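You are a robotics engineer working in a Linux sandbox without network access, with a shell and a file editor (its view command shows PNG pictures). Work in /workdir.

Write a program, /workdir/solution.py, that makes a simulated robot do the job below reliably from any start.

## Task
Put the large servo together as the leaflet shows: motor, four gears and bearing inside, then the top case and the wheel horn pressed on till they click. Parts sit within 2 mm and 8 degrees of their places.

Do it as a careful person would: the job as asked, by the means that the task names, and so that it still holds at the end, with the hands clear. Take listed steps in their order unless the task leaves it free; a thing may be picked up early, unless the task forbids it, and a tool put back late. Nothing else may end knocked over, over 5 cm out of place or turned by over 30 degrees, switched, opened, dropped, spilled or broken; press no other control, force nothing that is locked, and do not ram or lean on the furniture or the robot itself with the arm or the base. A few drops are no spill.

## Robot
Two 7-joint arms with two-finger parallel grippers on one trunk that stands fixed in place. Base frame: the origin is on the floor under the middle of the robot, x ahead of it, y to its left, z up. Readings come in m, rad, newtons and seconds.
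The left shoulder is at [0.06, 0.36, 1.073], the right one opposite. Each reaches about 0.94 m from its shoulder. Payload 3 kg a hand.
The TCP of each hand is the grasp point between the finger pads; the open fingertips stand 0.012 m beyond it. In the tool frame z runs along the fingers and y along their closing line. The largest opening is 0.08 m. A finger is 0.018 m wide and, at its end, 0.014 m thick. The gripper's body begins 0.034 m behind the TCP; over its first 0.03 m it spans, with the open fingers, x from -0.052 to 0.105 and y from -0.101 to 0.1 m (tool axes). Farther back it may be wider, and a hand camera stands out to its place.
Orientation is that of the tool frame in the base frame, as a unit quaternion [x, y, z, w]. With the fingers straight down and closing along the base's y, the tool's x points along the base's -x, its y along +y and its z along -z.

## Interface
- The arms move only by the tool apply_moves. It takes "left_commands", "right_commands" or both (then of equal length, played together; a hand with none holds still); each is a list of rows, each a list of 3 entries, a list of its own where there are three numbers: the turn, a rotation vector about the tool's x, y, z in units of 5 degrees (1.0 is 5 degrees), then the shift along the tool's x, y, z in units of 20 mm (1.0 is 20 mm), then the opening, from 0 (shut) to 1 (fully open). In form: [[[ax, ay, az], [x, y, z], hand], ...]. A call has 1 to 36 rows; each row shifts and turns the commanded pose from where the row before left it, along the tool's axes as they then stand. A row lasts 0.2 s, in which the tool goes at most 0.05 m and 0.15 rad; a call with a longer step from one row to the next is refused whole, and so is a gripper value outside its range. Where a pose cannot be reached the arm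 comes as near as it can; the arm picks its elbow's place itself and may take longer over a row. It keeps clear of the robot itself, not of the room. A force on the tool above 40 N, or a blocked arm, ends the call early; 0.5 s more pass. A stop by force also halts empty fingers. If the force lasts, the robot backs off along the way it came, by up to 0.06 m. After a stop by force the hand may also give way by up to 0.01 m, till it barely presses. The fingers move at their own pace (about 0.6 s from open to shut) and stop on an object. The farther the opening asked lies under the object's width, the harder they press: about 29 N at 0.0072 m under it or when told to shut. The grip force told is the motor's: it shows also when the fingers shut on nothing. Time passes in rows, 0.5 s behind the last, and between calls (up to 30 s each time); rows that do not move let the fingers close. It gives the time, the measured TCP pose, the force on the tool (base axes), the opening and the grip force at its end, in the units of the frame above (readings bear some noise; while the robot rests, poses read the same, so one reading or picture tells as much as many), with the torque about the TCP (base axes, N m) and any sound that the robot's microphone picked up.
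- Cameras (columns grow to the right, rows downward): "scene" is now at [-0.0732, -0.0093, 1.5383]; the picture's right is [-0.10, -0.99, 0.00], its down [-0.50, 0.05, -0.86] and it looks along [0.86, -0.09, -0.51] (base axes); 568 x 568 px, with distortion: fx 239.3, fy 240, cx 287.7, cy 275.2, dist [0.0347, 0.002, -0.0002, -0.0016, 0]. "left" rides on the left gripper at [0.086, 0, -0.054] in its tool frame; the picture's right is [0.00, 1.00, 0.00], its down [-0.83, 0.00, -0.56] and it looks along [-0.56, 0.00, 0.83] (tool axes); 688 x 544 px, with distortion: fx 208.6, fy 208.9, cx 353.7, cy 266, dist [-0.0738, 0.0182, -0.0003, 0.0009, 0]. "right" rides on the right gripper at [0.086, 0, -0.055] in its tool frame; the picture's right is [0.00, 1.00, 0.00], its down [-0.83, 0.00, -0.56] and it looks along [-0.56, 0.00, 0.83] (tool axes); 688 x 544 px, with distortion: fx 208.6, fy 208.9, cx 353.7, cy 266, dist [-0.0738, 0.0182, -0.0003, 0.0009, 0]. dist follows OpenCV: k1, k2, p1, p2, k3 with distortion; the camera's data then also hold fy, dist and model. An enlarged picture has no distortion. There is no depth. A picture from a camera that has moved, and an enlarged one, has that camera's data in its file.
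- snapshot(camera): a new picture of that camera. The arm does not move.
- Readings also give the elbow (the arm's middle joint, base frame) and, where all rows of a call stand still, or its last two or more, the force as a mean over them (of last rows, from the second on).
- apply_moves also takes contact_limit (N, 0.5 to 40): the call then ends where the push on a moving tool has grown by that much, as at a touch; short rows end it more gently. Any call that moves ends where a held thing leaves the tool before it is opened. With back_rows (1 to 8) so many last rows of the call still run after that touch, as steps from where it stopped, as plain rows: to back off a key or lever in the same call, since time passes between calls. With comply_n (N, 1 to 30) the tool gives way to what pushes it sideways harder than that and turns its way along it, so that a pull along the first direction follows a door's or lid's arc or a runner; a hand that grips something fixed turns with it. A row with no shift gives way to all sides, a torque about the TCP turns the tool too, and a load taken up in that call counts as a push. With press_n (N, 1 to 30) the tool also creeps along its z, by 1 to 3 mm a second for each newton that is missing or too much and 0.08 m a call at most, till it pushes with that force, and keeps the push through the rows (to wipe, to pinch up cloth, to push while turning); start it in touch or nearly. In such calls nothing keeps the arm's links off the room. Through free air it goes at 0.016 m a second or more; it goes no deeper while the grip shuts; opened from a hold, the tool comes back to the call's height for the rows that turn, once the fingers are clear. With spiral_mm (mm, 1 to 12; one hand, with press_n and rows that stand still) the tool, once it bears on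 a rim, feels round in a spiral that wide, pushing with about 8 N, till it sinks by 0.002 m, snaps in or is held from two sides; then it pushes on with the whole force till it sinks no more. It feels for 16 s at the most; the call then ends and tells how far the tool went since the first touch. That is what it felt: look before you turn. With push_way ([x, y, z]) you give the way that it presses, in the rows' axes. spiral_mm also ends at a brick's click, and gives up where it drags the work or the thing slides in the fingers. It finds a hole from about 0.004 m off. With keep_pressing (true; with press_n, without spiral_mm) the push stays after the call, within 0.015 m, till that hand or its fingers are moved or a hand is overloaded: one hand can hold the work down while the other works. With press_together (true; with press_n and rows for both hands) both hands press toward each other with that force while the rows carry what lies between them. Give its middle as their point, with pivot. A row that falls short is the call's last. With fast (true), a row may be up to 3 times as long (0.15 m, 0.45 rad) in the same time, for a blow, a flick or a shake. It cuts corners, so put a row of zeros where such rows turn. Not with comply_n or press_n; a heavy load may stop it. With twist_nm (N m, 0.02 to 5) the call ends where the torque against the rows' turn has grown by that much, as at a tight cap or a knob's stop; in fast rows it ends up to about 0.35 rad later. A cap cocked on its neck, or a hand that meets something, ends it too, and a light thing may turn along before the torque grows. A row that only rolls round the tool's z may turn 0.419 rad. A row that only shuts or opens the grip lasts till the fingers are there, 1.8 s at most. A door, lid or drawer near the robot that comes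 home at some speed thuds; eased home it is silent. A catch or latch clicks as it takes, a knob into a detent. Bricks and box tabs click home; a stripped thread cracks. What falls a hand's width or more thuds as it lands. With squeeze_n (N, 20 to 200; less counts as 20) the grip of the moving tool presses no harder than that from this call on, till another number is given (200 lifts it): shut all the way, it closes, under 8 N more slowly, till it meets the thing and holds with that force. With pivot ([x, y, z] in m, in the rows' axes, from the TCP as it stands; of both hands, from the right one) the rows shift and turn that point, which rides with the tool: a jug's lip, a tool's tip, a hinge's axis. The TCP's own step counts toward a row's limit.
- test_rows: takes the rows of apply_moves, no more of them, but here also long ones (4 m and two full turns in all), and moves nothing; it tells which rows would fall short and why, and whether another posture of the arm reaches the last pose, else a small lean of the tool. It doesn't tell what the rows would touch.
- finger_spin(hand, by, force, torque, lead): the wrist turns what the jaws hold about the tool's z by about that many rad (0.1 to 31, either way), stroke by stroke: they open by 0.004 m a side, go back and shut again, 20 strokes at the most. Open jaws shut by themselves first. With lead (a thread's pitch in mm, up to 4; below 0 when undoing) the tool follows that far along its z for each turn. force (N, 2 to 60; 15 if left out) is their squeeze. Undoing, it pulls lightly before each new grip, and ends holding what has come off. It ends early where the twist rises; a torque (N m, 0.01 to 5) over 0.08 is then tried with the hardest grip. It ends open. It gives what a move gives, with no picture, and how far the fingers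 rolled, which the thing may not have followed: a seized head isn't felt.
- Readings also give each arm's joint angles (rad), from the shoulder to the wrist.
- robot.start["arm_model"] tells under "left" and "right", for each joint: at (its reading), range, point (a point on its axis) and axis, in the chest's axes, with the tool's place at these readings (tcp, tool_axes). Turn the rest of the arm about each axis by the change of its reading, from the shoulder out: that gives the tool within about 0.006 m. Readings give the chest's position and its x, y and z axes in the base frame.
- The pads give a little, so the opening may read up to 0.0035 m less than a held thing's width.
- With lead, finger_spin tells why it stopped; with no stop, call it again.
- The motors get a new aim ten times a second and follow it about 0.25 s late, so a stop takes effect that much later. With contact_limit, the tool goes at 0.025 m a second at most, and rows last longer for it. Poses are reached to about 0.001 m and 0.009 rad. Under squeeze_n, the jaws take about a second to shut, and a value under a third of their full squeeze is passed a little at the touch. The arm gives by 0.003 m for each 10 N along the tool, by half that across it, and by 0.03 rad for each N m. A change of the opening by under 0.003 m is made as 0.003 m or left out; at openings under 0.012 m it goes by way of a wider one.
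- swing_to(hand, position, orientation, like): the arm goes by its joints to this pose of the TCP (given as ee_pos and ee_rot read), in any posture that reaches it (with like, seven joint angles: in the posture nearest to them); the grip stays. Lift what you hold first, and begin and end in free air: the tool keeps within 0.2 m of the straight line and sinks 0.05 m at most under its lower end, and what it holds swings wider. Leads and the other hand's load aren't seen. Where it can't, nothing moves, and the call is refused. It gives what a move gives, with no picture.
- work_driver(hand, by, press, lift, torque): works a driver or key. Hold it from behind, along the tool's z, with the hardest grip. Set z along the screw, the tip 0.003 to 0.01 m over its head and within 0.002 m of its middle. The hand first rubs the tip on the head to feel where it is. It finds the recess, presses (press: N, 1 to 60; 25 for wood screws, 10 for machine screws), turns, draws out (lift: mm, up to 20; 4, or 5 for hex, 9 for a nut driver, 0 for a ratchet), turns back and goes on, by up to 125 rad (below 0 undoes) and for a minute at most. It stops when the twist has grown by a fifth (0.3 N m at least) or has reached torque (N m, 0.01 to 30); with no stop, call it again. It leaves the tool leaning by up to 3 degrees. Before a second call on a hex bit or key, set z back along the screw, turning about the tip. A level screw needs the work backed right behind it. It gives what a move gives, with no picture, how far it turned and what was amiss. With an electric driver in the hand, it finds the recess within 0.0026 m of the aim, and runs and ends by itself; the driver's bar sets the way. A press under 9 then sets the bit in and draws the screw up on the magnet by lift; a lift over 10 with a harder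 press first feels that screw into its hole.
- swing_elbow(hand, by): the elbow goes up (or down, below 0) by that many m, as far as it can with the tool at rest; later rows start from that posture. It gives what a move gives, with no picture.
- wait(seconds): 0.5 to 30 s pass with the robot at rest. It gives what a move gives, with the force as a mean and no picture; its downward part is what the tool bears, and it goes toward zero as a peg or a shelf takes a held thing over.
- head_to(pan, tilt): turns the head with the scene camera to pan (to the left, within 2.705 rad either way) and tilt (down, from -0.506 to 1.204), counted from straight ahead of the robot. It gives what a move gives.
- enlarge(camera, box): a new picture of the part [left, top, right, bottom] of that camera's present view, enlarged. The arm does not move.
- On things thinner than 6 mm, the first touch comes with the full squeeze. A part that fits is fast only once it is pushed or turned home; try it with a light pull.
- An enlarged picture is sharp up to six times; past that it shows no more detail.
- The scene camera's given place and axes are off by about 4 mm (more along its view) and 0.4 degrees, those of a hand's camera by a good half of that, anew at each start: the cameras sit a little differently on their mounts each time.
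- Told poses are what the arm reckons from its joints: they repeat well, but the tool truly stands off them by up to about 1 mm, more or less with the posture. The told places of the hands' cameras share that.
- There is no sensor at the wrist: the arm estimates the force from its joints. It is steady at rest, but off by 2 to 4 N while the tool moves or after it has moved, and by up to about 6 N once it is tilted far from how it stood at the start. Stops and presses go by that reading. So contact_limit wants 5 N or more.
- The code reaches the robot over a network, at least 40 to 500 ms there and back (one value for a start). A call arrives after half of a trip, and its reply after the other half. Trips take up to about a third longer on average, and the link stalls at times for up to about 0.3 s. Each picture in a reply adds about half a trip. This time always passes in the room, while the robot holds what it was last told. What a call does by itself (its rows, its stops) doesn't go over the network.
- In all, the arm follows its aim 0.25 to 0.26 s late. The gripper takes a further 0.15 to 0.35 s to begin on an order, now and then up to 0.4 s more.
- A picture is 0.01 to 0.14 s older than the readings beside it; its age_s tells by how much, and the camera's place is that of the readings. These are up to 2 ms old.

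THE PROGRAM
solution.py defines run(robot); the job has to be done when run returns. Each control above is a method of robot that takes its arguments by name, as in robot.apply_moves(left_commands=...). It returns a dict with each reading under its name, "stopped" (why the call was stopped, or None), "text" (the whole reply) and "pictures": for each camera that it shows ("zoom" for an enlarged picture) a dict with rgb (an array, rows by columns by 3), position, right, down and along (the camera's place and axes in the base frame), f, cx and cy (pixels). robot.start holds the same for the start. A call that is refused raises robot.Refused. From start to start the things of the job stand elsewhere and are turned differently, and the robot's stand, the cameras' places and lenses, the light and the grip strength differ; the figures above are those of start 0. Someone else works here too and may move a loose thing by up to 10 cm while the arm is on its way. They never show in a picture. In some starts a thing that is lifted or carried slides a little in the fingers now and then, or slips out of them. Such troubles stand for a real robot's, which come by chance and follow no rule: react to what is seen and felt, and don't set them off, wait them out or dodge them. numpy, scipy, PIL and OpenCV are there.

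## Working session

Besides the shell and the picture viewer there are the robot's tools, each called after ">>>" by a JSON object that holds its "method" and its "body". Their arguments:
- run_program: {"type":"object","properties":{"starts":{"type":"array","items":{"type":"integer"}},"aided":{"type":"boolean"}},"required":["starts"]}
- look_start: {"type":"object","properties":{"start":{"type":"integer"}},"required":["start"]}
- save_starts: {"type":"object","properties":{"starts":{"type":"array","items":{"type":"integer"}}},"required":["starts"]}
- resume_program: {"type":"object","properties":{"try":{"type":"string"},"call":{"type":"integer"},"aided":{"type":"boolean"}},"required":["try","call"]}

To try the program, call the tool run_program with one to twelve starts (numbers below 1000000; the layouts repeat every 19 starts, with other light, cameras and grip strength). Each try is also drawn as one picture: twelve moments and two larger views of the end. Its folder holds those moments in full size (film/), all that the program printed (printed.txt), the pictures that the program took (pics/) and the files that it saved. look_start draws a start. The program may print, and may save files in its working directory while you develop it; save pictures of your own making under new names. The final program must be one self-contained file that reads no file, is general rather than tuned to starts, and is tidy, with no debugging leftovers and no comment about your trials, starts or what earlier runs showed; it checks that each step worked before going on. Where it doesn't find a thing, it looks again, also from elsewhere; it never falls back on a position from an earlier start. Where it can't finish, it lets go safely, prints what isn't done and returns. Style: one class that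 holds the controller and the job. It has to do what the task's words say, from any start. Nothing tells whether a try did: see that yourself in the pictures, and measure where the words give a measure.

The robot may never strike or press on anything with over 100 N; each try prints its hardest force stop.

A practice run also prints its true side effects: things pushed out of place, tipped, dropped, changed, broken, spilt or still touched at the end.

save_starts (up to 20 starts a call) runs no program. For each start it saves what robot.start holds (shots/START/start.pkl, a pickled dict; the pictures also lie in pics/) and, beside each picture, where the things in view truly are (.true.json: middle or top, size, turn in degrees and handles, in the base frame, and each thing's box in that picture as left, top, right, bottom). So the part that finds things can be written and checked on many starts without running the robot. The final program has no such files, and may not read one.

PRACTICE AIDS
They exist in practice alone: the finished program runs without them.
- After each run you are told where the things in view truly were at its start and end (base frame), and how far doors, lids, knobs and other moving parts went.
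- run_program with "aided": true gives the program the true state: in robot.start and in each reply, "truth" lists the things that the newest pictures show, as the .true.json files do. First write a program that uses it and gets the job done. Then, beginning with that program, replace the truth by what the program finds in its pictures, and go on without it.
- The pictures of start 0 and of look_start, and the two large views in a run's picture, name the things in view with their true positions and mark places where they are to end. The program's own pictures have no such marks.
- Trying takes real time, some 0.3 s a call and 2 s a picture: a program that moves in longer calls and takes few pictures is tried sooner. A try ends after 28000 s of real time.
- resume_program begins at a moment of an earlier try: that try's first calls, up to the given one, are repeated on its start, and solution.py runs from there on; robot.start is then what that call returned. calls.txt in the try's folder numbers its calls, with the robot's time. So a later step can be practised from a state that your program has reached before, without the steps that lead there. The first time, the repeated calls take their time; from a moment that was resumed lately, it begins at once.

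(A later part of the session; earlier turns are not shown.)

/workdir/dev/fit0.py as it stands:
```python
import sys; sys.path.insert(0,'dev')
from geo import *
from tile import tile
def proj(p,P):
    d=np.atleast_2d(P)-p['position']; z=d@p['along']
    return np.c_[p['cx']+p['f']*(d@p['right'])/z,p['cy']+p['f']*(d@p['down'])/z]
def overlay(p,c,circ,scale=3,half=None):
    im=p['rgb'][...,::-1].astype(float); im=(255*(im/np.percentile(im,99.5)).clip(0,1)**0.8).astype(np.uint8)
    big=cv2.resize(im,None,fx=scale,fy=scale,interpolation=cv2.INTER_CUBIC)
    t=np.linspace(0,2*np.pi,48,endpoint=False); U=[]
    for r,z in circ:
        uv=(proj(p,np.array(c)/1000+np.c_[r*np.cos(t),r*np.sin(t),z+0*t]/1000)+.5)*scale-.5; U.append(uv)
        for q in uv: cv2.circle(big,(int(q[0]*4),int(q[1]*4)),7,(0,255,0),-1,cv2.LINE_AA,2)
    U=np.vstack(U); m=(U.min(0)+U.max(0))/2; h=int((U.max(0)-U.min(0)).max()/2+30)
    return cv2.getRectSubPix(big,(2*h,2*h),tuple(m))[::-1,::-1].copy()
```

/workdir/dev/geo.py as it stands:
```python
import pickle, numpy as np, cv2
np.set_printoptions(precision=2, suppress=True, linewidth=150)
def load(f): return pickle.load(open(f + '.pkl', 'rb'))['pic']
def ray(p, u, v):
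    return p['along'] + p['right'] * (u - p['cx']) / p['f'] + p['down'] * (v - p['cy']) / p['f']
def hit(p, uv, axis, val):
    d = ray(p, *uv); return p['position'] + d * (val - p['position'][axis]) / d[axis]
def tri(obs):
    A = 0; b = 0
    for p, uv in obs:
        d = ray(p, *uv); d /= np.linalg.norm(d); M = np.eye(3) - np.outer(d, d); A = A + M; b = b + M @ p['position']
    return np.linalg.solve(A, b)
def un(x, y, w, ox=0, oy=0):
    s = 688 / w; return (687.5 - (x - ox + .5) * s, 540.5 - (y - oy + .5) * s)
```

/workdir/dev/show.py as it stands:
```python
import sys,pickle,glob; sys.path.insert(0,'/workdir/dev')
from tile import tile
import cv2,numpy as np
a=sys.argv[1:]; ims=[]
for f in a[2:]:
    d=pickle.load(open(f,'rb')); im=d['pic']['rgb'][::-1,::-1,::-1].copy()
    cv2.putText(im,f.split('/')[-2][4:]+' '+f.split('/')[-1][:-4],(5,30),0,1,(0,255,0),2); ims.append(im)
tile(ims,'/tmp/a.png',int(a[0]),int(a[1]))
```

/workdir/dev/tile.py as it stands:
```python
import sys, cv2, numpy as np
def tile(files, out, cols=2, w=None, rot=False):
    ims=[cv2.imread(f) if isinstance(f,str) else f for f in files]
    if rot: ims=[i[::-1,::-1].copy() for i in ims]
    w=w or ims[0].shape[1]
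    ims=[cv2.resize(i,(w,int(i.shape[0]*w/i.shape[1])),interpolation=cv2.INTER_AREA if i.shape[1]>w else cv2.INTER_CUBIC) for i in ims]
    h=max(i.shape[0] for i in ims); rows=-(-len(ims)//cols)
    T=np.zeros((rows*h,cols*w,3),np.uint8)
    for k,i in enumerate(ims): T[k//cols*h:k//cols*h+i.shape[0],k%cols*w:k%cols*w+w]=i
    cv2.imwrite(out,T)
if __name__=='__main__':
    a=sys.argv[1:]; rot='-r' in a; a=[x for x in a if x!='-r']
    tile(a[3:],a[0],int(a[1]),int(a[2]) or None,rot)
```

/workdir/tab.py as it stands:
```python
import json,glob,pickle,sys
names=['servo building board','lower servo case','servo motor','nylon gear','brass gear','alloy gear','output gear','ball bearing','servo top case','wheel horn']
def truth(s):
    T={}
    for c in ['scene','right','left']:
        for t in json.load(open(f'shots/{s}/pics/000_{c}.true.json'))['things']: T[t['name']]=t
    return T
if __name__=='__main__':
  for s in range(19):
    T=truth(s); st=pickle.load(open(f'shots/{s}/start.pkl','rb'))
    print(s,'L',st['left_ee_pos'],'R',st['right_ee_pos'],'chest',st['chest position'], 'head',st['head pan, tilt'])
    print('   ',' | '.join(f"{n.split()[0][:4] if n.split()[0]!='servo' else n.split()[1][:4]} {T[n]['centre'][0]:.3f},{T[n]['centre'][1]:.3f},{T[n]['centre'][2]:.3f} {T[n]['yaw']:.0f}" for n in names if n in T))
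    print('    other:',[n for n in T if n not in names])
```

>>> {"method": "run_program", "body": {"starts": [2,3,4,5,6,7,8,9,10,11], "aided": true}}

```text
start 2: the program ran to its end; ended at 84 s after 51 calls; force stops 0; side effects: none; picture: runs/011_start2/film.png
truly, at the start (base frame, m): servo motor middle [0.659, -0.153, 0.767], turned 147.0 degrees; nylon gear middle [0.815, 0.175, 0.766], turned -90.0 degrees; brass gear middle [0.705, 0.09, 0.766], turned -90.0 degrees; alloy gear middle [0.815, 0.085, 0.767], turned -90.0 degrees; output gear middle [0.705, 0.18, 0.774], turned -90.0 degrees; ball bearing middle [0.705, -0.155, 0.764], turned -90.0 degrees; servo top case middle [0.868, -0.248, 0.77], turned -123.0 degrees; wheel horn middle [0.673, -0.267, 0.759], turned -132.0 degrees; gear grease jar middle [0.64, 0.32, 0.769], turned -90.0 degrees; canopy polish bottle middle [0.715, 0.32, 0.789], turned -90.0 degrees; lower servo case middle [0.775, -0.04, 0.783], turned -90.0 degrees; servo building board middle [0.755, -0.04, 0.754], turned -90.0 degrees; folded teal t-shirt middle [0.688, -0.485, 0.771], turned -89.0 degrees
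truly, at the end (base frame, m): servo motor middle [0.776, -0.019, 0.775], turned -151.0 degrees; nylon gear middle [0.775, -0.036, 0.791], turned -78.0 degrees; brass gear middle [0.726, 0.044, 0.758], turned -54.0 degrees; alloy gear middle [0.815, 0.085, 0.767], turned -90.0 degrees; output gear middle [0.705, 0.18, 0.774], turned -90.0 degrees; ball bearing middle [0.705, -0.155, 0.764], turned -90.0 degrees; servo top case middle [0.868, -0.248, 0.77], turned -123.0 degrees; wheel horn middle [0.673, -0.267, 0.759], turned -132.0 degrees; lower servo case middle [0.775, -0.04, 0.783], turned -90.0 degrees; servo building board middle [0.755, -0.04, 0.754], turned -90.0 degrees; servo leaflet middle [1.019, 0.054, 0.873], turned -88.0 degrees; canopy polish bottle middle [0.715, 0.32, 0.789], turned -90.0 degrees; bearing oil bottle middle [0.79, 0.32, 0.78], turned -90.0 degrees; gear grease jar middle [0.64, 0.32, 0.769], turned -90.0 degrees; red towel middle [0.73, 0.487, 0.763], its own corners [[0.682, 0.47, 0.745], [0.672, 0.405, 0.746], [0.792, 0.502, 0.745], [0.777, 0.589, 0.752]], 21% lying open; caddy middle [0.745, 0.485, 0.756], turned -90.0 degrees
  LOST brass gear 2.2 stopped in row 7 (right hand): the held thing left the tool;  part at [736.  25. 799.] from [705.  90. 760.]
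     ([0.726, 0.044, 0.758], 0)

start 3: the program ran to its end; ended at 203 s after 113 calls; force stops 0; side effects: none; picture: runs/011_start3/film.png
truly, at the start (base frame, m): servo motor middle [0.83, -0.144, 0.767], turned -131.0 degrees; nylon gear middle [0.815, 0.225, 0.766], turned -90.0 degrees; brass gear middle [0.705, 0.14, 0.766], turned -90.0 degrees; alloy gear middle [0.815, 0.135, 0.767], turned -90.0 degrees; output gear middle [0.705, 0.23, 0.774], turned -90.0 degrees; ball bearing middle [0.705, -0.105, 0.764], turned -90.0 degrees; servo top case middle [0.808, -0.254, 0.77], turned -62.0 degrees; wheel horn middle [0.625, -0.23, 0.759], turned -53.0 degrees; gear grease jar middle [0.64, 0.37, 0.769], turned -90.0 degrees; canopy polish bottle middle [0.715, 0.37, 0.789], turned -90.0 degrees; bearing oil bottle middle [0.79, 0.37, 0.78], turned -90.0 degrees; folded teal t-shirt middle [0.688, -0.435, 0.771], turned -89.0 degrees; red towel middle [0.73, 0.537, 0.763], its own corners [[0.682, 0.52, 0.745], [0.672, 0.455, 0.746], [0.792, 0.552, 0.745], [0.777, 0.639, 0.752]], 21% lying open; lower servo case middle [0.775, 0.01, 0.783], turned -90.0 degrees; servo building board middle [0.755, 0.01, 0.754], turned -90.0 degrees; folded teal t-shirt middle [0.697, -0.442, 0.75], turned -91.0 degrees
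truly, at the end (base frame, m): servo motor middle [0.776, 0.031, 0.775], turned -61.0 degrees; nylon gear middle [0.776, 0.014, 0.791], turned -79.0 degrees; brass gear middle [0.776, -0.007, 0.797], turned -28.0 degrees; alloy gear middle [0.776, 0.014, 0.803], turned -153.0 degrees; output gear middle [0.776, -0.007, 0.817], turned -100.0 degrees; ball bearing middle [0.776, -0.007, 0.814], turned -70.0 degrees; servo top case middle [0.776, 0.01, 0.804], turned -90.0 degrees; wheel horn middle [0.776, -0.007, 0.83], turned 0.0 degrees; gear grease jar middle [0.64, 0.37, 0.769], turned -90.0 degrees; folded teal t-shirt middle [0.688, -0.435, 0.771], turned -89.0 degrees; canopy polish bottle middle [0.715, 0.37, 0.789], turned -90.0 degrees; folded teal t-shirt middle [0.697, -0.442, 0.75], turned -91.0 degrees; red towel middle [0.73, 0.537, 0.763], its own corners [[0.682, 0.52, 0.745], [0.672, 0.455, 0.746], [0.792, 0.552, 0.745], [0.777, 0.639, 0.752]], 21% lying open; bearing oil bottle middle [0.79, 0.37, 0.78], turned -90.0 degrees; caddy middle [0.745, 0.535, 0.756], turned -90.0 degrees

start 4: the program ran to its end; ended at 198 s after 114 calls; force stops 0; side effects: none; picture: runs/011_start4/film.png
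truly, at the start (base frame, m): servo motor middle [0.668, 0.13, 0.767], turned 153.0 degrees; nylon gear middle [0.815, 0.175, 0.766], turned -90.0 degrees; brass gear middle [0.705, 0.09, 0.766], turned -90.0 degrees; alloy gear middle [0.815, 0.085, 0.767], turned -90.0 degrees; output gear middle [0.705, 0.18, 0.774], turned -90.0 degrees; ball bearing middle [0.705, -0.155, 0.764], turned -90.0 degrees; servo top case middle [0.777, -0.284, 0.77], turned -136.0 degrees; wheel horn middle [0.682, -0.322, 0.759], turned 80.0 degrees; gear grease jar middle [0.64, 0.32, 0.769], turned -90.0 degrees; canopy polish bottle middle [0.715, 0.32, 0.789], turned -90.0 degrees; bearing oil bottle middle [0.79, 0.32, 0.78], turned -90.0 degrees; red towel middle [0.73, 0.487, 0.763], its own corners [[0.682, 0.47, 0.745], [0.672, 0.405, 0.746], [0.792, 0.502, 0.745], [0.777, 0.589, 0.752]], 21% lying open; caddy middle [0.745, 0.485, 0.756], turned -90.0 degrees; lower servo case middle [0.775, -0.04, 0.783], turned -90.0 degrees; servo building board middle [0.755, -0.04, 0.754], turned -90.0 degrees; folded teal t-shirt middle [0.688, -0.485, 0.771], turned -89.0 degrees
truly, at the end (base frame, m): servo motor middle [0.775, -0.018, 0.775], turned -168.0 degrees; nylon gear middle [0.776, -0.035, 0.791], turned -100.0 degrees; brass gear middle [0.776, -0.057, 0.797], turned -40.0 degrees; alloy gear middle [0.775, -0.035, 0.803], turned -142.0 degrees; output gear middle [0.776, -0.057, 0.817], turned -100.0 degrees; ball bearing middle [0.775, -0.057, 0.814], turned -71.0 degrees; servo top case middle [0.776, -0.039, 0.804], turned -90.0 degrees; wheel horn middle [0.776, -0.057, 0.83], turned 179.0 degrees; gear grease jar middle [0.64, 0.32, 0.769], turned -90.0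 degrees; folded teal t-shirt middle [0.688, -0.485, 0.771], turned -89.0 degrees; canopy polish bottle middle [0.715, 0.32, 0.789], turned -90.0 degrees; folded teal t-shirt middle [0.697, -0.492, 0.75], turned -91.0 degrees; red towel middle [0.73, 0.487, 0.763], its own corners [[0.682, 0.47, 0.745], [0.672, 0.405, 0.746], [0.792, 0.502, 0.745], [0.777, 0.589, 0.752]], 21% lying open; caddy middle [0.745, 0.485, 0.756], turned -90.0 degrees; bearing oil bottle middle [0.79, 0.32, 0.78], turned -90.0 degrees

start 5: the program ran to its end; ended at 201 s after 109 calls; force stops 0; side effects: none; picture: runs/011_start5/film.png
truly, at the start (base frame, m): servo motor middle [0.627, 0.083, 0.767], turned 154.0 degrees; nylon gear middle [0.815, 0.225, 0.766], turned -90.0 degrees; brass gear middle [0.705, 0.14, 0.766], turned -90.0 degrees; alloy gear middle [0.815, 0.135, 0.767], turned -90.0 degrees; output gear middle [0.705, 0.23, 0.774], turned -90.0 degrees; ball bearing middle [0.705, -0.105, 0.764], turned -90.0 degrees; servo top case middle [0.819, -0.167, 0.77], turned -72.0 degrees; wheel horn middle [0.716, -0.275, 0.759], turned -63.0 degrees; gear grease jar middle [0.64, 0.37, 0.769], turned -90.0 degrees; canopy polish bottle middle [0.715, 0.37, 0.789], turned -90.0 degrees; bearing oil bottle middle [0.79, 0.37, 0.78], turned -90.0 degrees; folded teal t-shirt middle [0.688, -0.435, 0.771], turned -89.0 degrees; folded teal t-shirt middle [0.697, -0.442, 0.75], turned -91.0 degrees; lower servo case middle [0.775, 0.01, 0.783], turned -90.0 degrees; servo building board middle [0.755, 0.01, 0.754], turned -90.0 degrees; red towel middle [0.73, 0.537, 0.763], its own corners [[0.682, 0.52, 0.745], [0.672, 0.455, 0.746], [0.792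, 0.552, 0.745], [0.777, 0.639, 0.752]], 21% lying open
truly, at the end (base frame, m): servo motor middle [0.776, 0.032, 0.775], turned -168.0 degrees; nylon gear middle [0.776, 0.015, 0.791], turned -109.0 degrees; brass gear middle [0.776, -0.006, 0.797], turned -48.0 degrees; alloy gear middle [0.776, 0.015, 0.803], turned -159.0 degrees; output gear middle [0.776, -0.006, 0.817], turned -101.0 degrees; ball bearing middle [0.776, -0.006, 0.814], turned -71.0 degrees; servo top case middle [0.775, 0.011, 0.804], turned -90.0 degrees; wheel horn middle [0.779, -0.002, 0.833], turned 37.0 degrees; gear grease jar middle [0.64, 0.37, 0.769], turned -90.0 degrees; folded teal t-shirt middle [0.688, -0.435, 0.771], turned -89.0 degrees; canopy polish bottle middle [0.715, 0.37, 0.789], turned -90.0 degrees; folded teal t-shirt middle [0.697, -0.442, 0.75], turned -91.0 degrees; red towel middle [0.73, 0.537, 0.763], its own corners [[0.682, 0.52, 0.745], [0.672, 0.455, 0.746], [0.792, 0.552, 0.745], [0.777, 0.639, 0.752]], 21% lying open; bearing oil bottle middle [0.79, 0.37, 0.78], turned -90.0 degrees; caddy middle [0.745, 0.535, 0.756], turned -90.0 degrees
  horn short by 7.9

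start 6: the program ran to its end; ended at 223 s after 109 calls; force stops 0; side effects: none; picture: runs/011_start6/film.png
truly, at the start (base frame, m): servo motor middle [0.754, 0.215, 0.767], turned -93.0 degrees; nylon gear middle [0.815, 0.225, 0.766], turned -90.0 degrees; brass gear middle [0.705, 0.14, 0.766], turned -90.0 degrees; alloy gear middle [0.815, 0.135, 0.767], turned -90.0 degrees; output gear middle [0.705, 0.23, 0.774], turned -90.0 degrees; ball bearing middle [0.705, -0.105, 0.764], turned -90.0 degrees; servo top case middle [0.612, -0.228, 0.77], turned -80.0 degrees; wheel horn middle [0.76, -0.251, 0.759], turned 135.0 degrees; gear grease jar middle [0.64, 0.37, 0.769], turned -90.0 degrees; canopy polish bottle middle [0.715, 0.37, 0.789], turned -90.0 degrees; folded teal t-shirt middle [0.688, -0.435, 0.771], turned -89.0 degrees; folded teal t-shirt middle [0.697, -0.442, 0.75], turned -91.0 degrees; bearing oil bottle middle [0.79, 0.37, 0.78], turned -90.0 degrees; lower servo case middle [0.775, 0.01, 0.783], turned -90.0 degrees; servo building board middle [0.755, 0.01, 0.754], turned -90.0 degrees; red towel middle [0.73, 0.537, 0.763], its own corners [[0.682, 0.52, 0.745], [0.672, 0.455, 0.746], [0.792, 0.552, 0.745], [0.777, 0.639, 0.752]], 21% lying open
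truly, at the end (base frame, m): servo motor middle [0.775, 0.031, 0.775], turned -169.0 degrees; nylon gear middle [0.775, 0.014, 0.791], turned -113.0 degrees; brass gear middle [0.776, -0.007, 0.797], turned -50.0 degrees; alloy gear middle [0.775, 0.014, 0.803], turned -157.0 degrees; output gear middle [0.776, -0.007, 0.817], turned -100.0 degrees; ball bearing middle [0.776, -0.007, 0.814], turned -65.0 degrees; servo top case middle [0.775, 0.01, 0.804], turned -90.0 degrees; wheel horn middle [0.778, -0.002, 0.833], turned -141.0 degrees; gear grease jar middle [0.64, 0.37, 0.769], turned -90.0 degrees; folded teal t-shirt middle [0.688, -0.435, 0.771], turned -89.0 degrees; canopy polish bottle middle [0.715, 0.37, 0.789], turned -90.0 degrees; folded teal t-shirt middle [0.697, -0.442, 0.75], turned -91.0 degrees; red towel middle [0.73, 0.537, 0.763], its own corners [[0.682, 0.52, 0.745], [0.672, 0.455, 0.746], [0.792, 0.552, 0.745], [0.777, 0.639, 0.752]], 21% lying open; bearing oil bottle middle [0.79, 0.37, 0.78], turned -90.0 degrees; caddy middle [0.745, 0.535, 0.756], turned -90.0 degrees
  horn short by 7.6

start 7: the program ran to its end; ended at 200 s after 114 calls; force stops 0; side effects: none; picture: runs/011_start7/film.png
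truly, at the start (base frame, m): servo motor middle [0.858, -0.159, 0.767], turned 132.0 degrees; nylon gear middle [0.815, 0.225, 0.766], turned -90.0 degrees; brass gear middle [0.705, 0.14, 0.766], turned -90.0 degrees; alloy gear middle [0.815, 0.135, 0.767], turned -90.0 degrees; output gear middle [0.705, 0.23, 0.774], turned -90.0 degrees; ball bearing middle [0.705, -0.105, 0.764], turned -90.0 degrees; servo top case middle [0.631, -0.214, 0.77], turned 160.0 degrees; wheel horn middle [0.762, -0.276, 0.759], turned -141.0 degrees; gear grease jar middle [0.64, 0.37, 0.769], turned -90.0 degrees; folded teal t-shirt middle [0.688, -0.435, 0.771], turned -89.0 degrees; canopy polish bottle middle [0.715, 0.37, 0.789], turned -90.0 degrees
truly, at the end (base frame, m): servo motor middle [0.775, 0.032, 0.775], turned -158.0 degrees; nylon gear middle [0.775, 0.014, 0.791], turned -110.0 degrees; brass gear middle [0.775, -0.006, 0.797], turned -50.0 degrees; alloy gear middle [0.775, 0.014, 0.803], turned -155.0 degrees; output gear middle [0.775, -0.006, 0.817], turned -100.0 degrees; ball bearing middle [0.775, -0.006, 0.814], turned -70.0 degrees; servo top case middle [0.775, 0.01, 0.804], turned -90.0 degrees; wheel horn middle [0.775, -0.006, 0.83], turned -44.0 degrees; gear grease jar middle [0.64, 0.37, 0.769], turned -90.0 degrees; folded teal t-shirt middle [0.688, -0.435, 0.771], turned -89.0 degrees; canopy polish bottle middle [0.715, 0.37, 0.789], turned -90.0 degrees; folded teal t-shirt middle [0.697, -0.442, 0.75], turned -91.0 degrees; red towel middle [0.73, 0.537, 0.763], its own corners [[0.682, 0.52, 0.745], [0.672, 0.455, 0.746], [0.792, 0.552, 0.745], [0.777, 0.639, 0.752]], 21% lying open; bearing oil bottle middle [0.79, 0.37, 0.78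], turned -90.0 degrees; caddy middle [0.745, 0.535, 0.756], turned -90.0 degrees

start 8: the program ran to its end; ended at 209 s after 117 calls; force stops 0; side effects: none; picture: runs/011_start8/film.png
truly, at the start (base frame, m): servo motor middle [0.697, -0.015, 0.767], turned -57.0 degrees; nylon gear middle [0.815, 0.225, 0.766], turned -90.0 degrees; brass gear middle [0.705, 0.14, 0.766], turned -90.0 degrees; alloy gear middle [0.815, 0.135, 0.767], turned -90.0 degrees; output gear middle [0.705, 0.23, 0.774], turned -90.0 degrees; ball bearing middle [0.705, -0.105, 0.764], turned -90.0 degrees; servo top case middle [0.813, -0.249, 0.77], turned -25.0 degrees; wheel horn middle [0.614, -0.192, 0.759], turned -38.0 degrees; gear grease jar middle [0.64, 0.37, 0.769], turned -90.0 degrees; canopy polish bottle middle [0.715, 0.37, 0.789], turned -90.0 degrees; folded teal t-shirt middle [0.688, -0.435, 0.771], turned -89.0 degrees; bearing oil bottle middle [0.79, 0.37, 0.78], turned -90.0 degrees; folded teal t-shirt middle [0.697, -0.442, 0.75], turned -91.0 degrees
truly, at the end (base frame, m): servo motor middle [0.766, 0.04, 0.775], turned -16.0 degrees; nylon gear middle [0.765, 0.022, 0.791], turned -112.0 degrees; brass gear middle [0.764, 0.002, 0.797], turned -57.0 degrees; alloy gear middle [0.765, 0.022, 0.803], turned -157.0 degrees; output gear middle [0.765, 0.002, 0.817], turned -102.0 degrees; ball bearing middle [0.765, 0.002, 0.814], turned -66.0 degrees; servo top case middle [0.772, 0.011, 0.813], turned -93.0 degrees; wheel horn middle [0.845, -0.001, 0.759], turned -160.0 degrees; gear grease jar middle [0.64, 0.37, 0.769], turned -90.0 degrees; folded teal t-shirt middle [0.688, -0.435, 0.771], turned -89.0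 degrees; canopy polish bottle middle [0.715, 0.37, 0.789], turned -90.0 degrees; folded teal t-shirt middle [0.697, -0.442, 0.75], turned -91.0 degrees; red towel middle [0.73, 0.537, 0.763], its own corners [[0.682, 0.52, 0.745], [0.672, 0.455, 0.746], [0.792, 0.552, 0.745], [0.777, 0.639, 0.752]], 21% lying open; bearing oil bottle middle [0.79, 0.37, 0.78], turned -90.0 degrees; caddy middle [0.745, 0.535, 0.756], turned -90.0 degrees
top case right 17 [155.  -8.] 45.0 False 0.1s
  SLID top case ['grip [ 0.5  0.2 10.1] tilt 0 o 41.8', 'above [11.1  0.2 20.5] tilt 1 o 41.4']
  MOVED top case [ 813. -249.  752.] [ 709. -115.  752.] 0 169.6
  MOVED horn [ 614. -192.  752.] [ 600. -180.  752.] 0 169.6
  top case short by 31.0 
  horn short by 11.4

start 9: the program ran to its end; ended at 198 s after 110 calls; force stops 0; side effects: none; picture: runs/011_start9/film.png
truly, at the start (base frame, m): servo motor middle [0.639, 0.08, 0.767], turned -155.0 degrees; nylon gear middle [0.815, 0.225, 0.766], turned -90.0 degrees; brass gear middle [0.705, 0.14, 0.766], turned -90.0 degrees; alloy gear middle [0.815, 0.135, 0.767], turned -90.0 degrees; output gear middle [0.705, 0.23, 0.774], turned -90.0 degrees; ball bearing middle [0.705, -0.105, 0.764], turned -90.0 degrees; servo top case middle [0.692, -0.279, 0.77], turned -180.0 degrees; wheel horn middle [0.804, -0.252, 0.759], turned -23.0 degrees; gear grease jar middle [0.64, 0.37, 0.769], turned -90.0 degrees; canopy polish bottle middle [0.715, 0.37, 0.789], turned -90.0 degrees; folded teal t-shirt middle [0.688, -0.435, 0.771], turned -89.0 degrees; folded teal t-shirt middle [0.697, -0.442, 0.75], turned -91.0 degrees
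truly, at the end (base frame, m): servo motor middle [0.776, 0.031, 0.775], turned -108.0 degrees; nylon gear middle [0.776, 0.014, 0.791], turned -110.0 degrees; brass gear middle [0.776, -0.007, 0.797], turned -50.0 degrees; alloy gear middle [0.776, 0.013, 0.803], turned -154.0 degrees; output gear middle [0.776, -0.007, 0.817], turned -98.0 degrees; ball bearing middle [0.775, -0.007, 0.814], turned -65.0 degrees; servo top case middle [0.776, 0.01, 0.804], turned -90.0 degrees; wheel horn middle [0.776, -0.007, 0.831], turned 90.0 degrees; gear grease jar middle [0.64, 0.37, 0.769], turned -90.0 degrees; folded teal t-shirt middle [0.688, -0.435, 0.771], turned -89.0 degrees; canopy polish bottle middle [0.715, 0.37, 0.789], turned -90.0 degrees; folded teal t-shirt middle [0.697, -0.442, 0.75], turned -91.0 degrees; red towel middle [0.73, 0.537, 0.763], its own corners [[0.682, 0.52, 0.745], [0.672, 0.455, 0.746], [0.792, 0.552, 0.745], [0.777, 0.639, 0.752]], 21% lying open; bearing oil bottle middle [0.79, 0.37, 0.78], turned -90.0 degrees; caddy middle [0.745, 0.535, 0.756], turned -90.0 degrees
  output gear short by 5.8 
  horn short by 7.7

start 10: the program ran to its end; ended at 214 s after 121 calls; force stops 0; side effects: none; picture: runs/011_start10/film.png
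truly, at the start (base frame, m): servo motor middle [0.888, -0.127, 0.767], turned 108.0 degrees; nylon gear middle [0.815, 0.225, 0.766], turned -90.0 degrees; brass gear middle [0.705, 0.14, 0.766], turned -90.0 degrees; alloy gear middle [0.815, 0.135, 0.767], turned -90.0 degrees; output gear middle [0.705, 0.23, 0.774], turned -90.0 degrees; ball bearing middle [0.705, -0.105, 0.764], turned -90.0 degrees; servo top case middle [0.827, -0.264, 0.77], turned -17.0 degrees; wheel horn middle [0.825, -0.179, 0.759], turned 133.0 degrees; folded teal t-shirt middle [0.688, -0.435, 0.771], turned -89.0 degrees; folded teal t-shirt middle [0.697, -0.442, 0.75], turned -91.0 degrees; gear grease jar middle [0.64, 0.37, 0.769], turned -90.0 degrees; canopy polish bottle middle [0.715, 0.37, 0.789], turned -90.0 degrees; bearing oil bottle middle [0.79, 0.37, 0.78], turned -90.0 degrees; lower servo case middle [0.775, 0.01, 0.783], turned -90.0 degrees; servo building board middle [0.755, 0.01, 0.754], turned -90.0 degrees
truly, at the end (base frame, m): servo motor middle [0.775, 0.031, 0.775], turned 179.0 degrees; nylon gear middle [0.775, 0.014, 0.791], turned -110.0 degrees; brass gear middle [0.775, -0.007, 0.797], turned -50.0 degrees; alloy gear middle [0.775, 0.014, 0.803], turned -151.0 degrees; output gear middle [0.775, -0.007, 0.817], turned -100.0 degrees; ball bearing middle [0.775, -0.007, 0.814], turned -69.0 degrees; servo top case middle [0.776, 0.01, 0.805], turned -90.0 degrees; wheel horn middle [0.775, -0.007, 0.83], turned 136.0 degrees; gear grease jar middle [0.64, 0.37, 0.769], turned -90.0 degrees; folded teal t-shirt middle [0.688, -0.435, 0.771], turned -89.0 degrees; canopy polish bottle middle [0.715, 0.37, 0.789], turned -90.0 degrees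; folded teal t-shirt middle [0.697, -0.442, 0.75], turned -91.0 degrees; red towel middle [0.73, 0.537, 0.763], its own corners [[0.682, 0.52, 0.745], [0.672, 0.455, 0.746], [0.792, 0.552, 0.745], [0.777, 0.639, 0.752]], 21% lying open; bearing oil bottle middle [0.79, 0.37, 0.78], turned -90.0 degrees; caddy middle [0.745, 0.535, 0.756], turned -90.0 degrees
top case right 19 [163.  20.] 45.0 False 0.1s
  MOVED top case [ 827. -264.  752.] [ 706. -109.  752.] 0 170.8
  top case short by 11.4

start 11: the program ran to its end; ended at 227 s after 113 calls; force stops 0; side effects: none; picture: runs/011_start11/film.png
truly, at the start (base frame, m): servo motor middle [0.843, -0.029, 0.767], turned 59.0 degrees; nylon gear middle [0.815, 0.225, 0.766], turned -90.0 degrees; brass gear middle [0.705, 0.14, 0.766], turned -90.0 degrees; alloy gear middle [0.815, 0.135, 0.767], turned -90.0 degrees; output gear middle [0.705, 0.23, 0.774], turned -90.0 degrees; ball bearing middle [0.705, -0.105, 0.764], turned -90.0 degrees; servo top case middle [0.752, -0.217, 0.77], turned -173.0 degrees; wheel horn middle [0.614, -0.212, 0.759], turned 177.0 degrees; gear grease jar middle [0.64, 0.37, 0.769], turned -90.0 degrees; canopy polish bottle middle [0.715, 0.37, 0.789], turned -90.0 degrees; bearing oil bottle middle [0.79, 0.37, 0.78], turned -90.0 degrees; folded teal t-shirt middle [0.688, -0.435, 0.771], turned -89.0 degrees; folded teal t-shirt middle [0.697, -0.442, 0.75], turned -91.0 degrees; red towel middle [0.73, 0.537, 0.763], its own corners [[0.682, 0.52, 0.745], [0.672, 0.455, 0.746], [0.792, 0.552, 0.745], [0.777, 0.639, 0.752]], 21% lying open; caddy middle [0.745, 0.535, 0.756], turned -90.0 degrees; lower servo case middle [0.775, 0.01,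 0.783], turned -90.0 degrees
truly, at the end (base frame, m): servo motor middle [0.776, 0.031, 0.775], turned 131.0 degrees; nylon gear middle [0.775, 0.013, 0.791], turned -110.0 degrees; brass gear middle [0.776, -0.007, 0.797], turned -50.0 degrees; alloy gear middle [0.775, 0.014, 0.803], turned -158.0 degrees; output gear middle [0.776, -0.007, 0.817], turned -99.0 degrees; ball bearing middle [0.776, -0.007, 0.814], turned -69.0 degrees; servo top case middle [0.776, 0.01, 0.804], turned -90.0 degrees; wheel horn middle [0.776, -0.007, 0.83], turned 180.0 degrees; gear grease jar middle [0.64, 0.37, 0.769], turned -90.0 degrees; folded teal t-shirt middle [0.688, -0.435, 0.771], turned -89.0 degrees; canopy polish bottle middle [0.715, 0.37, 0.789], turned -90.0 degrees; folded teal t-shirt middle [0.697, -0.442, 0.75], turned -91.0 degrees; red towel middle [0.73, 0.537, 0.763], its own corners [[0.682, 0.52, 0.745], [0.672, 0.455, 0.746], [0.792, 0.552, 0.745], [0.777, 0.639, 0.752]], 21% lying open; bearing oil bottle middle [0.79, 0.37, 0.78], turned -90.0 degrees; caddy middle [0.745, 0.535, 0.756], turned -90.0 degrees
```

```bash
cd /workdir; python3 dev/show.py 4 420 runs/011_start8/*_top_*.pkl runs/011_start10/*_top_*.pkl;  python3 - <<'E'
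import pickle,glob
for f in sorted(glob.glob('runs/011_start8/0*.pkl'))[-9:]:
    d=pickle.load(open(f,'rb')); T=d['truth']
    print(f[-22:],d['tool'][:3,3].round(),{k[:9]:(v['centre'],v.get('yaw'),v.get('tilt')) for k,v in T.items() if k in('servo top case','lower servo case','servo building board')})
E
tail -32 runs/011_start8/calls.txt | head -20 | tr '\n' ';'
```

```text
8/020_output_above.pkl [774.  -5. 848.] {'servo top': ([0.813, -0.249, 0.77], -25.0, 0), 'lower ser': ([0.775, 0.01, 0.783], -90.0, 0), 'servo bui': ([0.755, 0.01, 0.754], -90.0, 0)}
8/021_bearing_pre0.pkl [ 706. -106.  772.] {'servo top': ([0.813, -0.249, 0.77], -25.0, 0), 'servo bui': ([0.755, 0.01, 0.754], -90.0, 0), 'lower ser': ([0.775, 0.01, 0.783], -90.0, 0)}
/022_bearing_above.pkl [776.  -8. 853.] {'servo top': ([0.813, -0.249, 0.77], -25.0, 0), 'lower ser': ([0.775, 0.01, 0.783], -90.0, 0), 'servo bui': ([0.755, 0.01, 0.754], -90.0, 0)}
tart8/023_top_pre0.pkl [ 814. -249.  780.] {'servo top': ([0.813, -0.249, 0.77], -25.0, 0), 'lower ser': ([0.776, 0.01, 0.783], -90.0, 0), 'servo bui': ([0.755, 0.01, 0.754], -90.0, 0)}
art8/024_top_above.pkl [ 709. -115.  793.] {'servo top': ([0.703, -0.121, 0.771], -135.0, 1), 'lower ser': ([0.765, 0.018, 0.783], -92.0, 0), 'servo bui': ([0.745, 0.019, 0.754], -92.0, 0)}
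tart8/025_top_pre0.pkl [ 709. -116.  782.] {'servo top': ([0.709, -0.115, 0.77], -134.0, 0), 'servo bui': ([0.745, 0.019, 0.754], -92.0, 0), 'lower ser': ([0.765, 0.019, 0.783], -92.0, 0)}
art8/026_top_above.pkl [776.   8. 869.] {'servo top': ([0.777, 0.009, 0.858], -91.0, 0), 'lower ser': ([0.765, 0.019, 0.783], -92.0, 0), 'servo bui': ([0.745, 0.019, 0.754], -92.0, 0)}
art8/027_horn_pre0.pkl [ 601. -181.  767.] {'servo top': ([0.772, 0.008, 0.813], -92.0, 23), 'servo bui': ([0.745, 0.019, 0.754], -92.0, 0), 'lower ser': ([0.765, 0.019, 0.783], -92.0, 0)}
rt8/028_horn_above.pkl [774.  -7. 856.] {'servo top': ([0.772, 0.008, 0.813], -91.0, 23), 'lower ser': ([0.765, 0.019, 0.783], -92.0, 0), 'servo bui': ([0.745, 0.019, 0.754], -92.0, 0)}
86 151.9 s apply_moves;87 153.0 s apply_moves;88 153.1 s enlarge;89 154.8 s apply_moves;90 160.2 s apply_moves;91 160.2 s enlarge;92 161.7 s apply_moves;93 163.7 s apply_moves;94 165.5 s apply_moves;95 169.6 s apply_moves;96 169.7 s snapshot;97 174.0 s apply_moves;98 174.9 s apply_moves;99 176.1 s apply_moves;100 176.2 s enlarge;101 178.4 s apply_moves;102 181.6 s apply_moves;103 181.6 s enlarge;104 184.5 s apply_moves;105 186.1 s apply_moves;
```

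View /tmp/a.png

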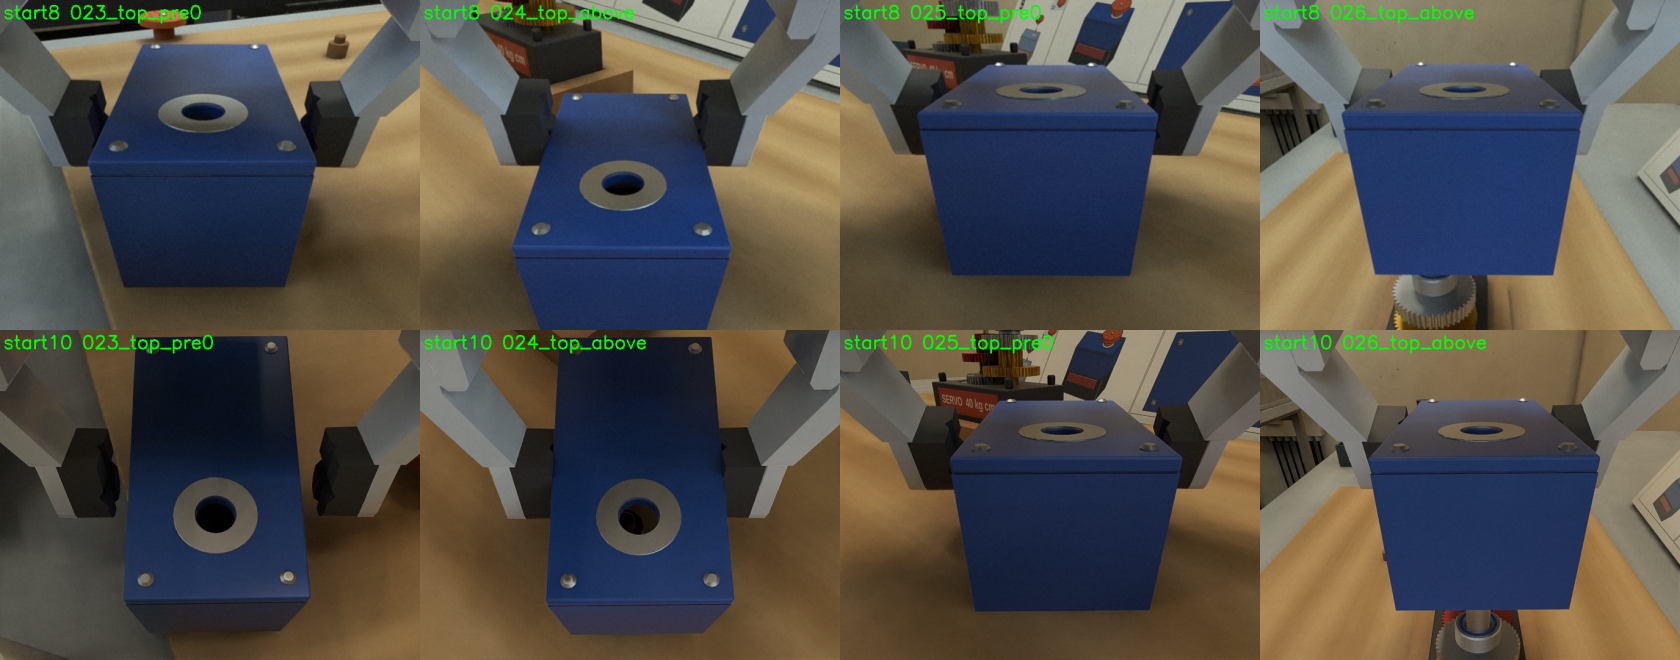

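```bash
cd /workdir; python3 - <<'E'
import pickle,glob,sys
sys.path.insert(0,'dev')
import numpy as np
from tab import truth
for r in sorted(glob.glob('runs/01[01]_start*')):
    s=int(r.split('start')[1]); T0=truth(s); seen={}
    for f in sorted(glob.glob(r+'/0*.pkl')):
        d=pickle.load(open(f,'rb'))
        for k,v in d['truth'].items():
            if k in T0 and k not in seen and k!='folded teal t-shirt' and np.linalg.norm(np.array(v['centre'])-T0[k]['centre'])>0.003:
                seen[k]=f.split('/')[-1][:-4]
    print(r,[(k,v) for k,v in seen.items() if not ('above' in v or 'lift' in v)])
E
```

```text
runs/010_start1 []
runs/010_start2 []
runs/011_start10 []
runs/011_start11 []
runs/011_start2 []
runs/011_start3 []
runs/011_start4 []
runs/011_start5 []
runs/011_start6 []
runs/011_start7 []
runs/011_start8 []
runs/011_start9 []
```

```bash
cd /workdir; python3 dev/show.py 2 688 runs/011_start3/00[12]_fingers*.pkl runs/011_start6/00[67]_fingers*.pkl
```

```text
(no output)
```

View /tmp/a.png

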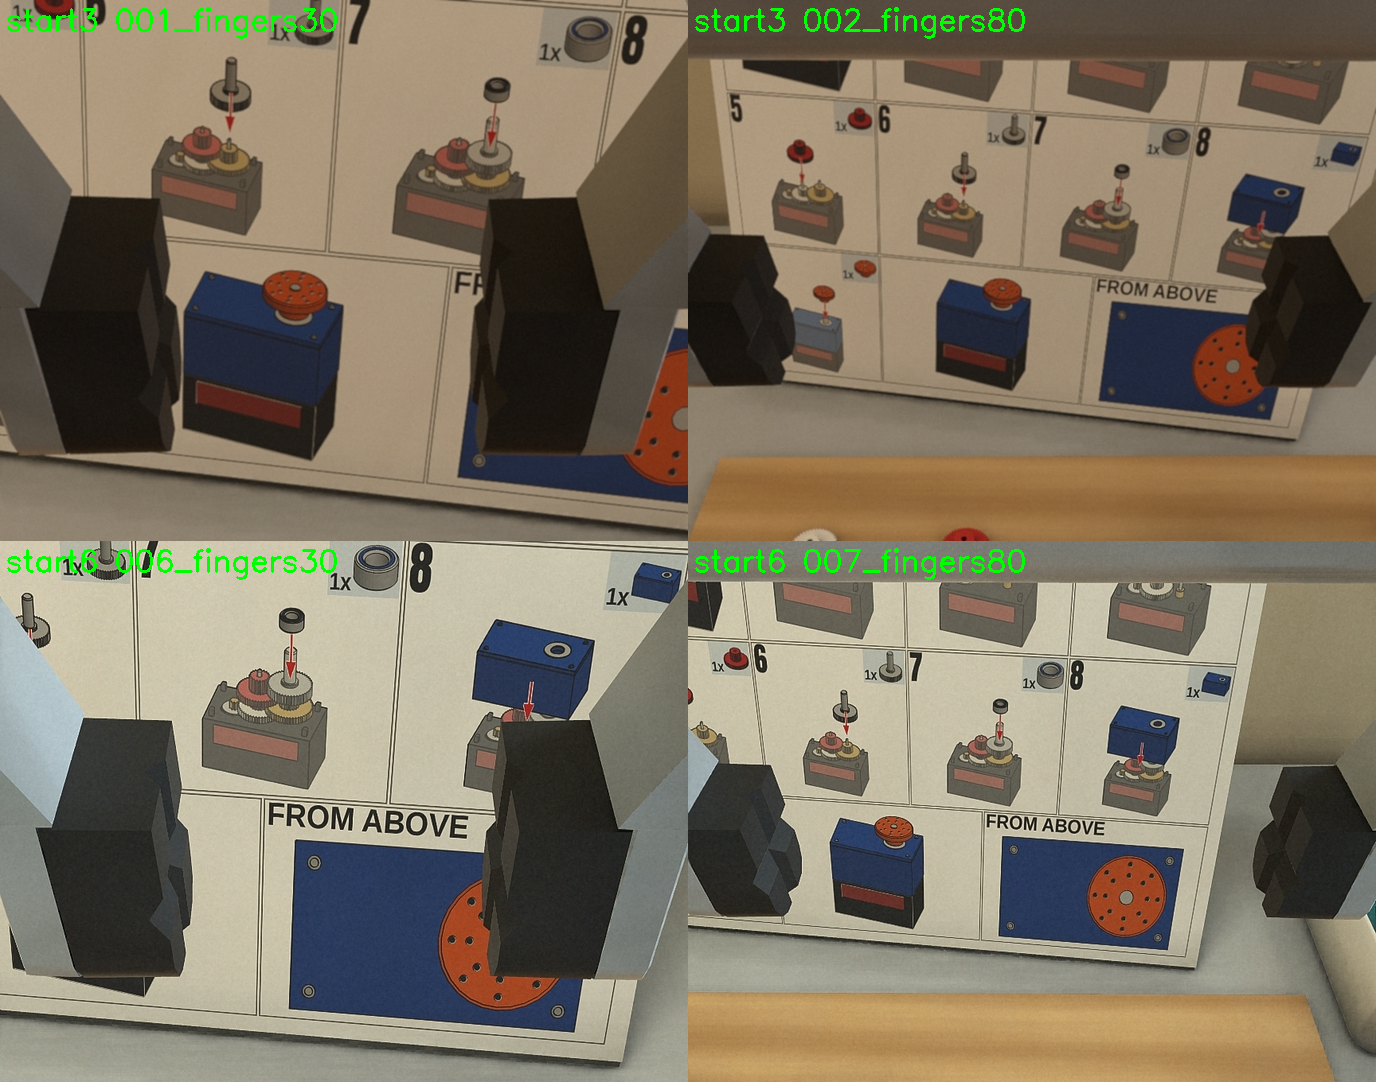

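```bash
cd /workdir; python3 dev/show.py 3 560 runs/011_start6/00[345]_survey.pkl runs/011_start10/0{08,09,10}_survey.pkl; cat > /tmp/m.py <<'E'
import pickle,glob,sys,cv2
sys.path.insert(0,'dev')
import numpy as np
from geo import *
from fit0 import proj
S={}
spots={'nylon':('nylon gear',[(-9,0,4),(0,9,4),(0,-9,4)]),'brass':('brass gear',[(-11,0,4),(0,11,4),(0,-11,4)]),'alloy':('alloy gear',[(-10,0,4),(0,10,4)]),'steel':('output gear',[(-9,0,6),(-4,9,6),(-4,-9,6)]),'motor':('servo motor',[(-6,0,25)]),'mside':('servo motor',[(-9,0,12)]),'blue':('servo top case',[(0,0,35)]),'horn':('wheel horn',[(0,6,13),(6,0,13),(0,-6,13)]),'black':('lower servo case',[(-12,0,34),(12,0,34)]),'wood':('brass gear',[(-40,-20,0),(30,-40,0),(-60,-80,0)])}
for f in sorted(glob.glob('runs/01[01]_start*/*survey.pkl')):
    d=pickle.load(open(f,'rb')); p=d['pic']; im=cv2.GaussianBlur(p['rgb'].astype(np.float32),(0,0),1); L=np.log(im+8)
    P=np.array([[x,y,752] for x in range(620,890,10) for y in range(-250,250,10)])/1000; uv=proj(p,P).astype(int); ok=(uv>=0).all(1)&(uv<[688,541]).all(1)
    w=np.median(L[uv[ok,1],uv[ok,0]],0); S.setdefault('W',[]).append([w.mean(),w[0]-w[1],w[2]-w[1]])
    for m,(n,pts) in spots.items():
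        if n not in d['truth']: continue
        t=d['truth'][n]; uv=proj(p,np.r_[t['centre'][:2],t['foot_top_z'][0]]+np.array(pts)/1000).astype(int)
        for u,v in uv:
            if 0<=u<688 and 0<=v<541: c=L[v,u]-w; S.setdefault(m,[]).append([c.mean(),c[0]-c[1],c[2]-c[1]])
for m,v in S.items(): print(m,len(v),np.percentile(v,[3,50,97],axis=0).T.round(2).tolist())
E
python3 /tmp/m.py
```

```text
W 72 [[4.41, 4.74, 4.96], [0.18, 0.25, 0.3], [-0.49, -0.41, -0.35]]
blue 28 [[-0.48, -0.29, 0.12], [-0.7, -0.64, -0.33], [0.59, 0.92, 0.98]]
horn 80 [[-0.39, -0.18, 0.4], [-0.17, 0.43, 0.53], [-0.42, -0.08, 0.37]]
nylon 126 [[-0.27, 0.38, 0.52], [-0.21, -0.19, -0.09], [0.16, 0.3, 0.32]]
brass 144 [[-0.53, -0.23, 0.02], [0.0, 0.06, 0.1], [-0.75, -0.61, -0.36]]
alloy 96 [[-1.22, -0.65, -0.34], [0.35, 0.94, 1.14], [0.03, 0.24, 0.29]]
motor 48 [[-0.19, 0.1, 0.55], [-0.24, -0.17, -0.09], [0.12, 0.28, 0.4]]
mside 48 [[-0.35, -0.22, 0.35], [-0.19, -0.01, 0.02], [-0.02, 0.03, 0.32]]
black 96 [[-1.05, -0.8, -0.69], [-0.23, -0.2, -0.1], [0.22, 0.35, 0.38]]
wood 147 [[-0.11, 0.01, 0.16], [-0.04, -0.0, 0.02], [-0.03, 0.01, 0.06]]
steel 90 [[-0.22, 0.12, 0.4], [-0.21, -0.19, -0.05], [0.09, 0.31, 0.36]]
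```

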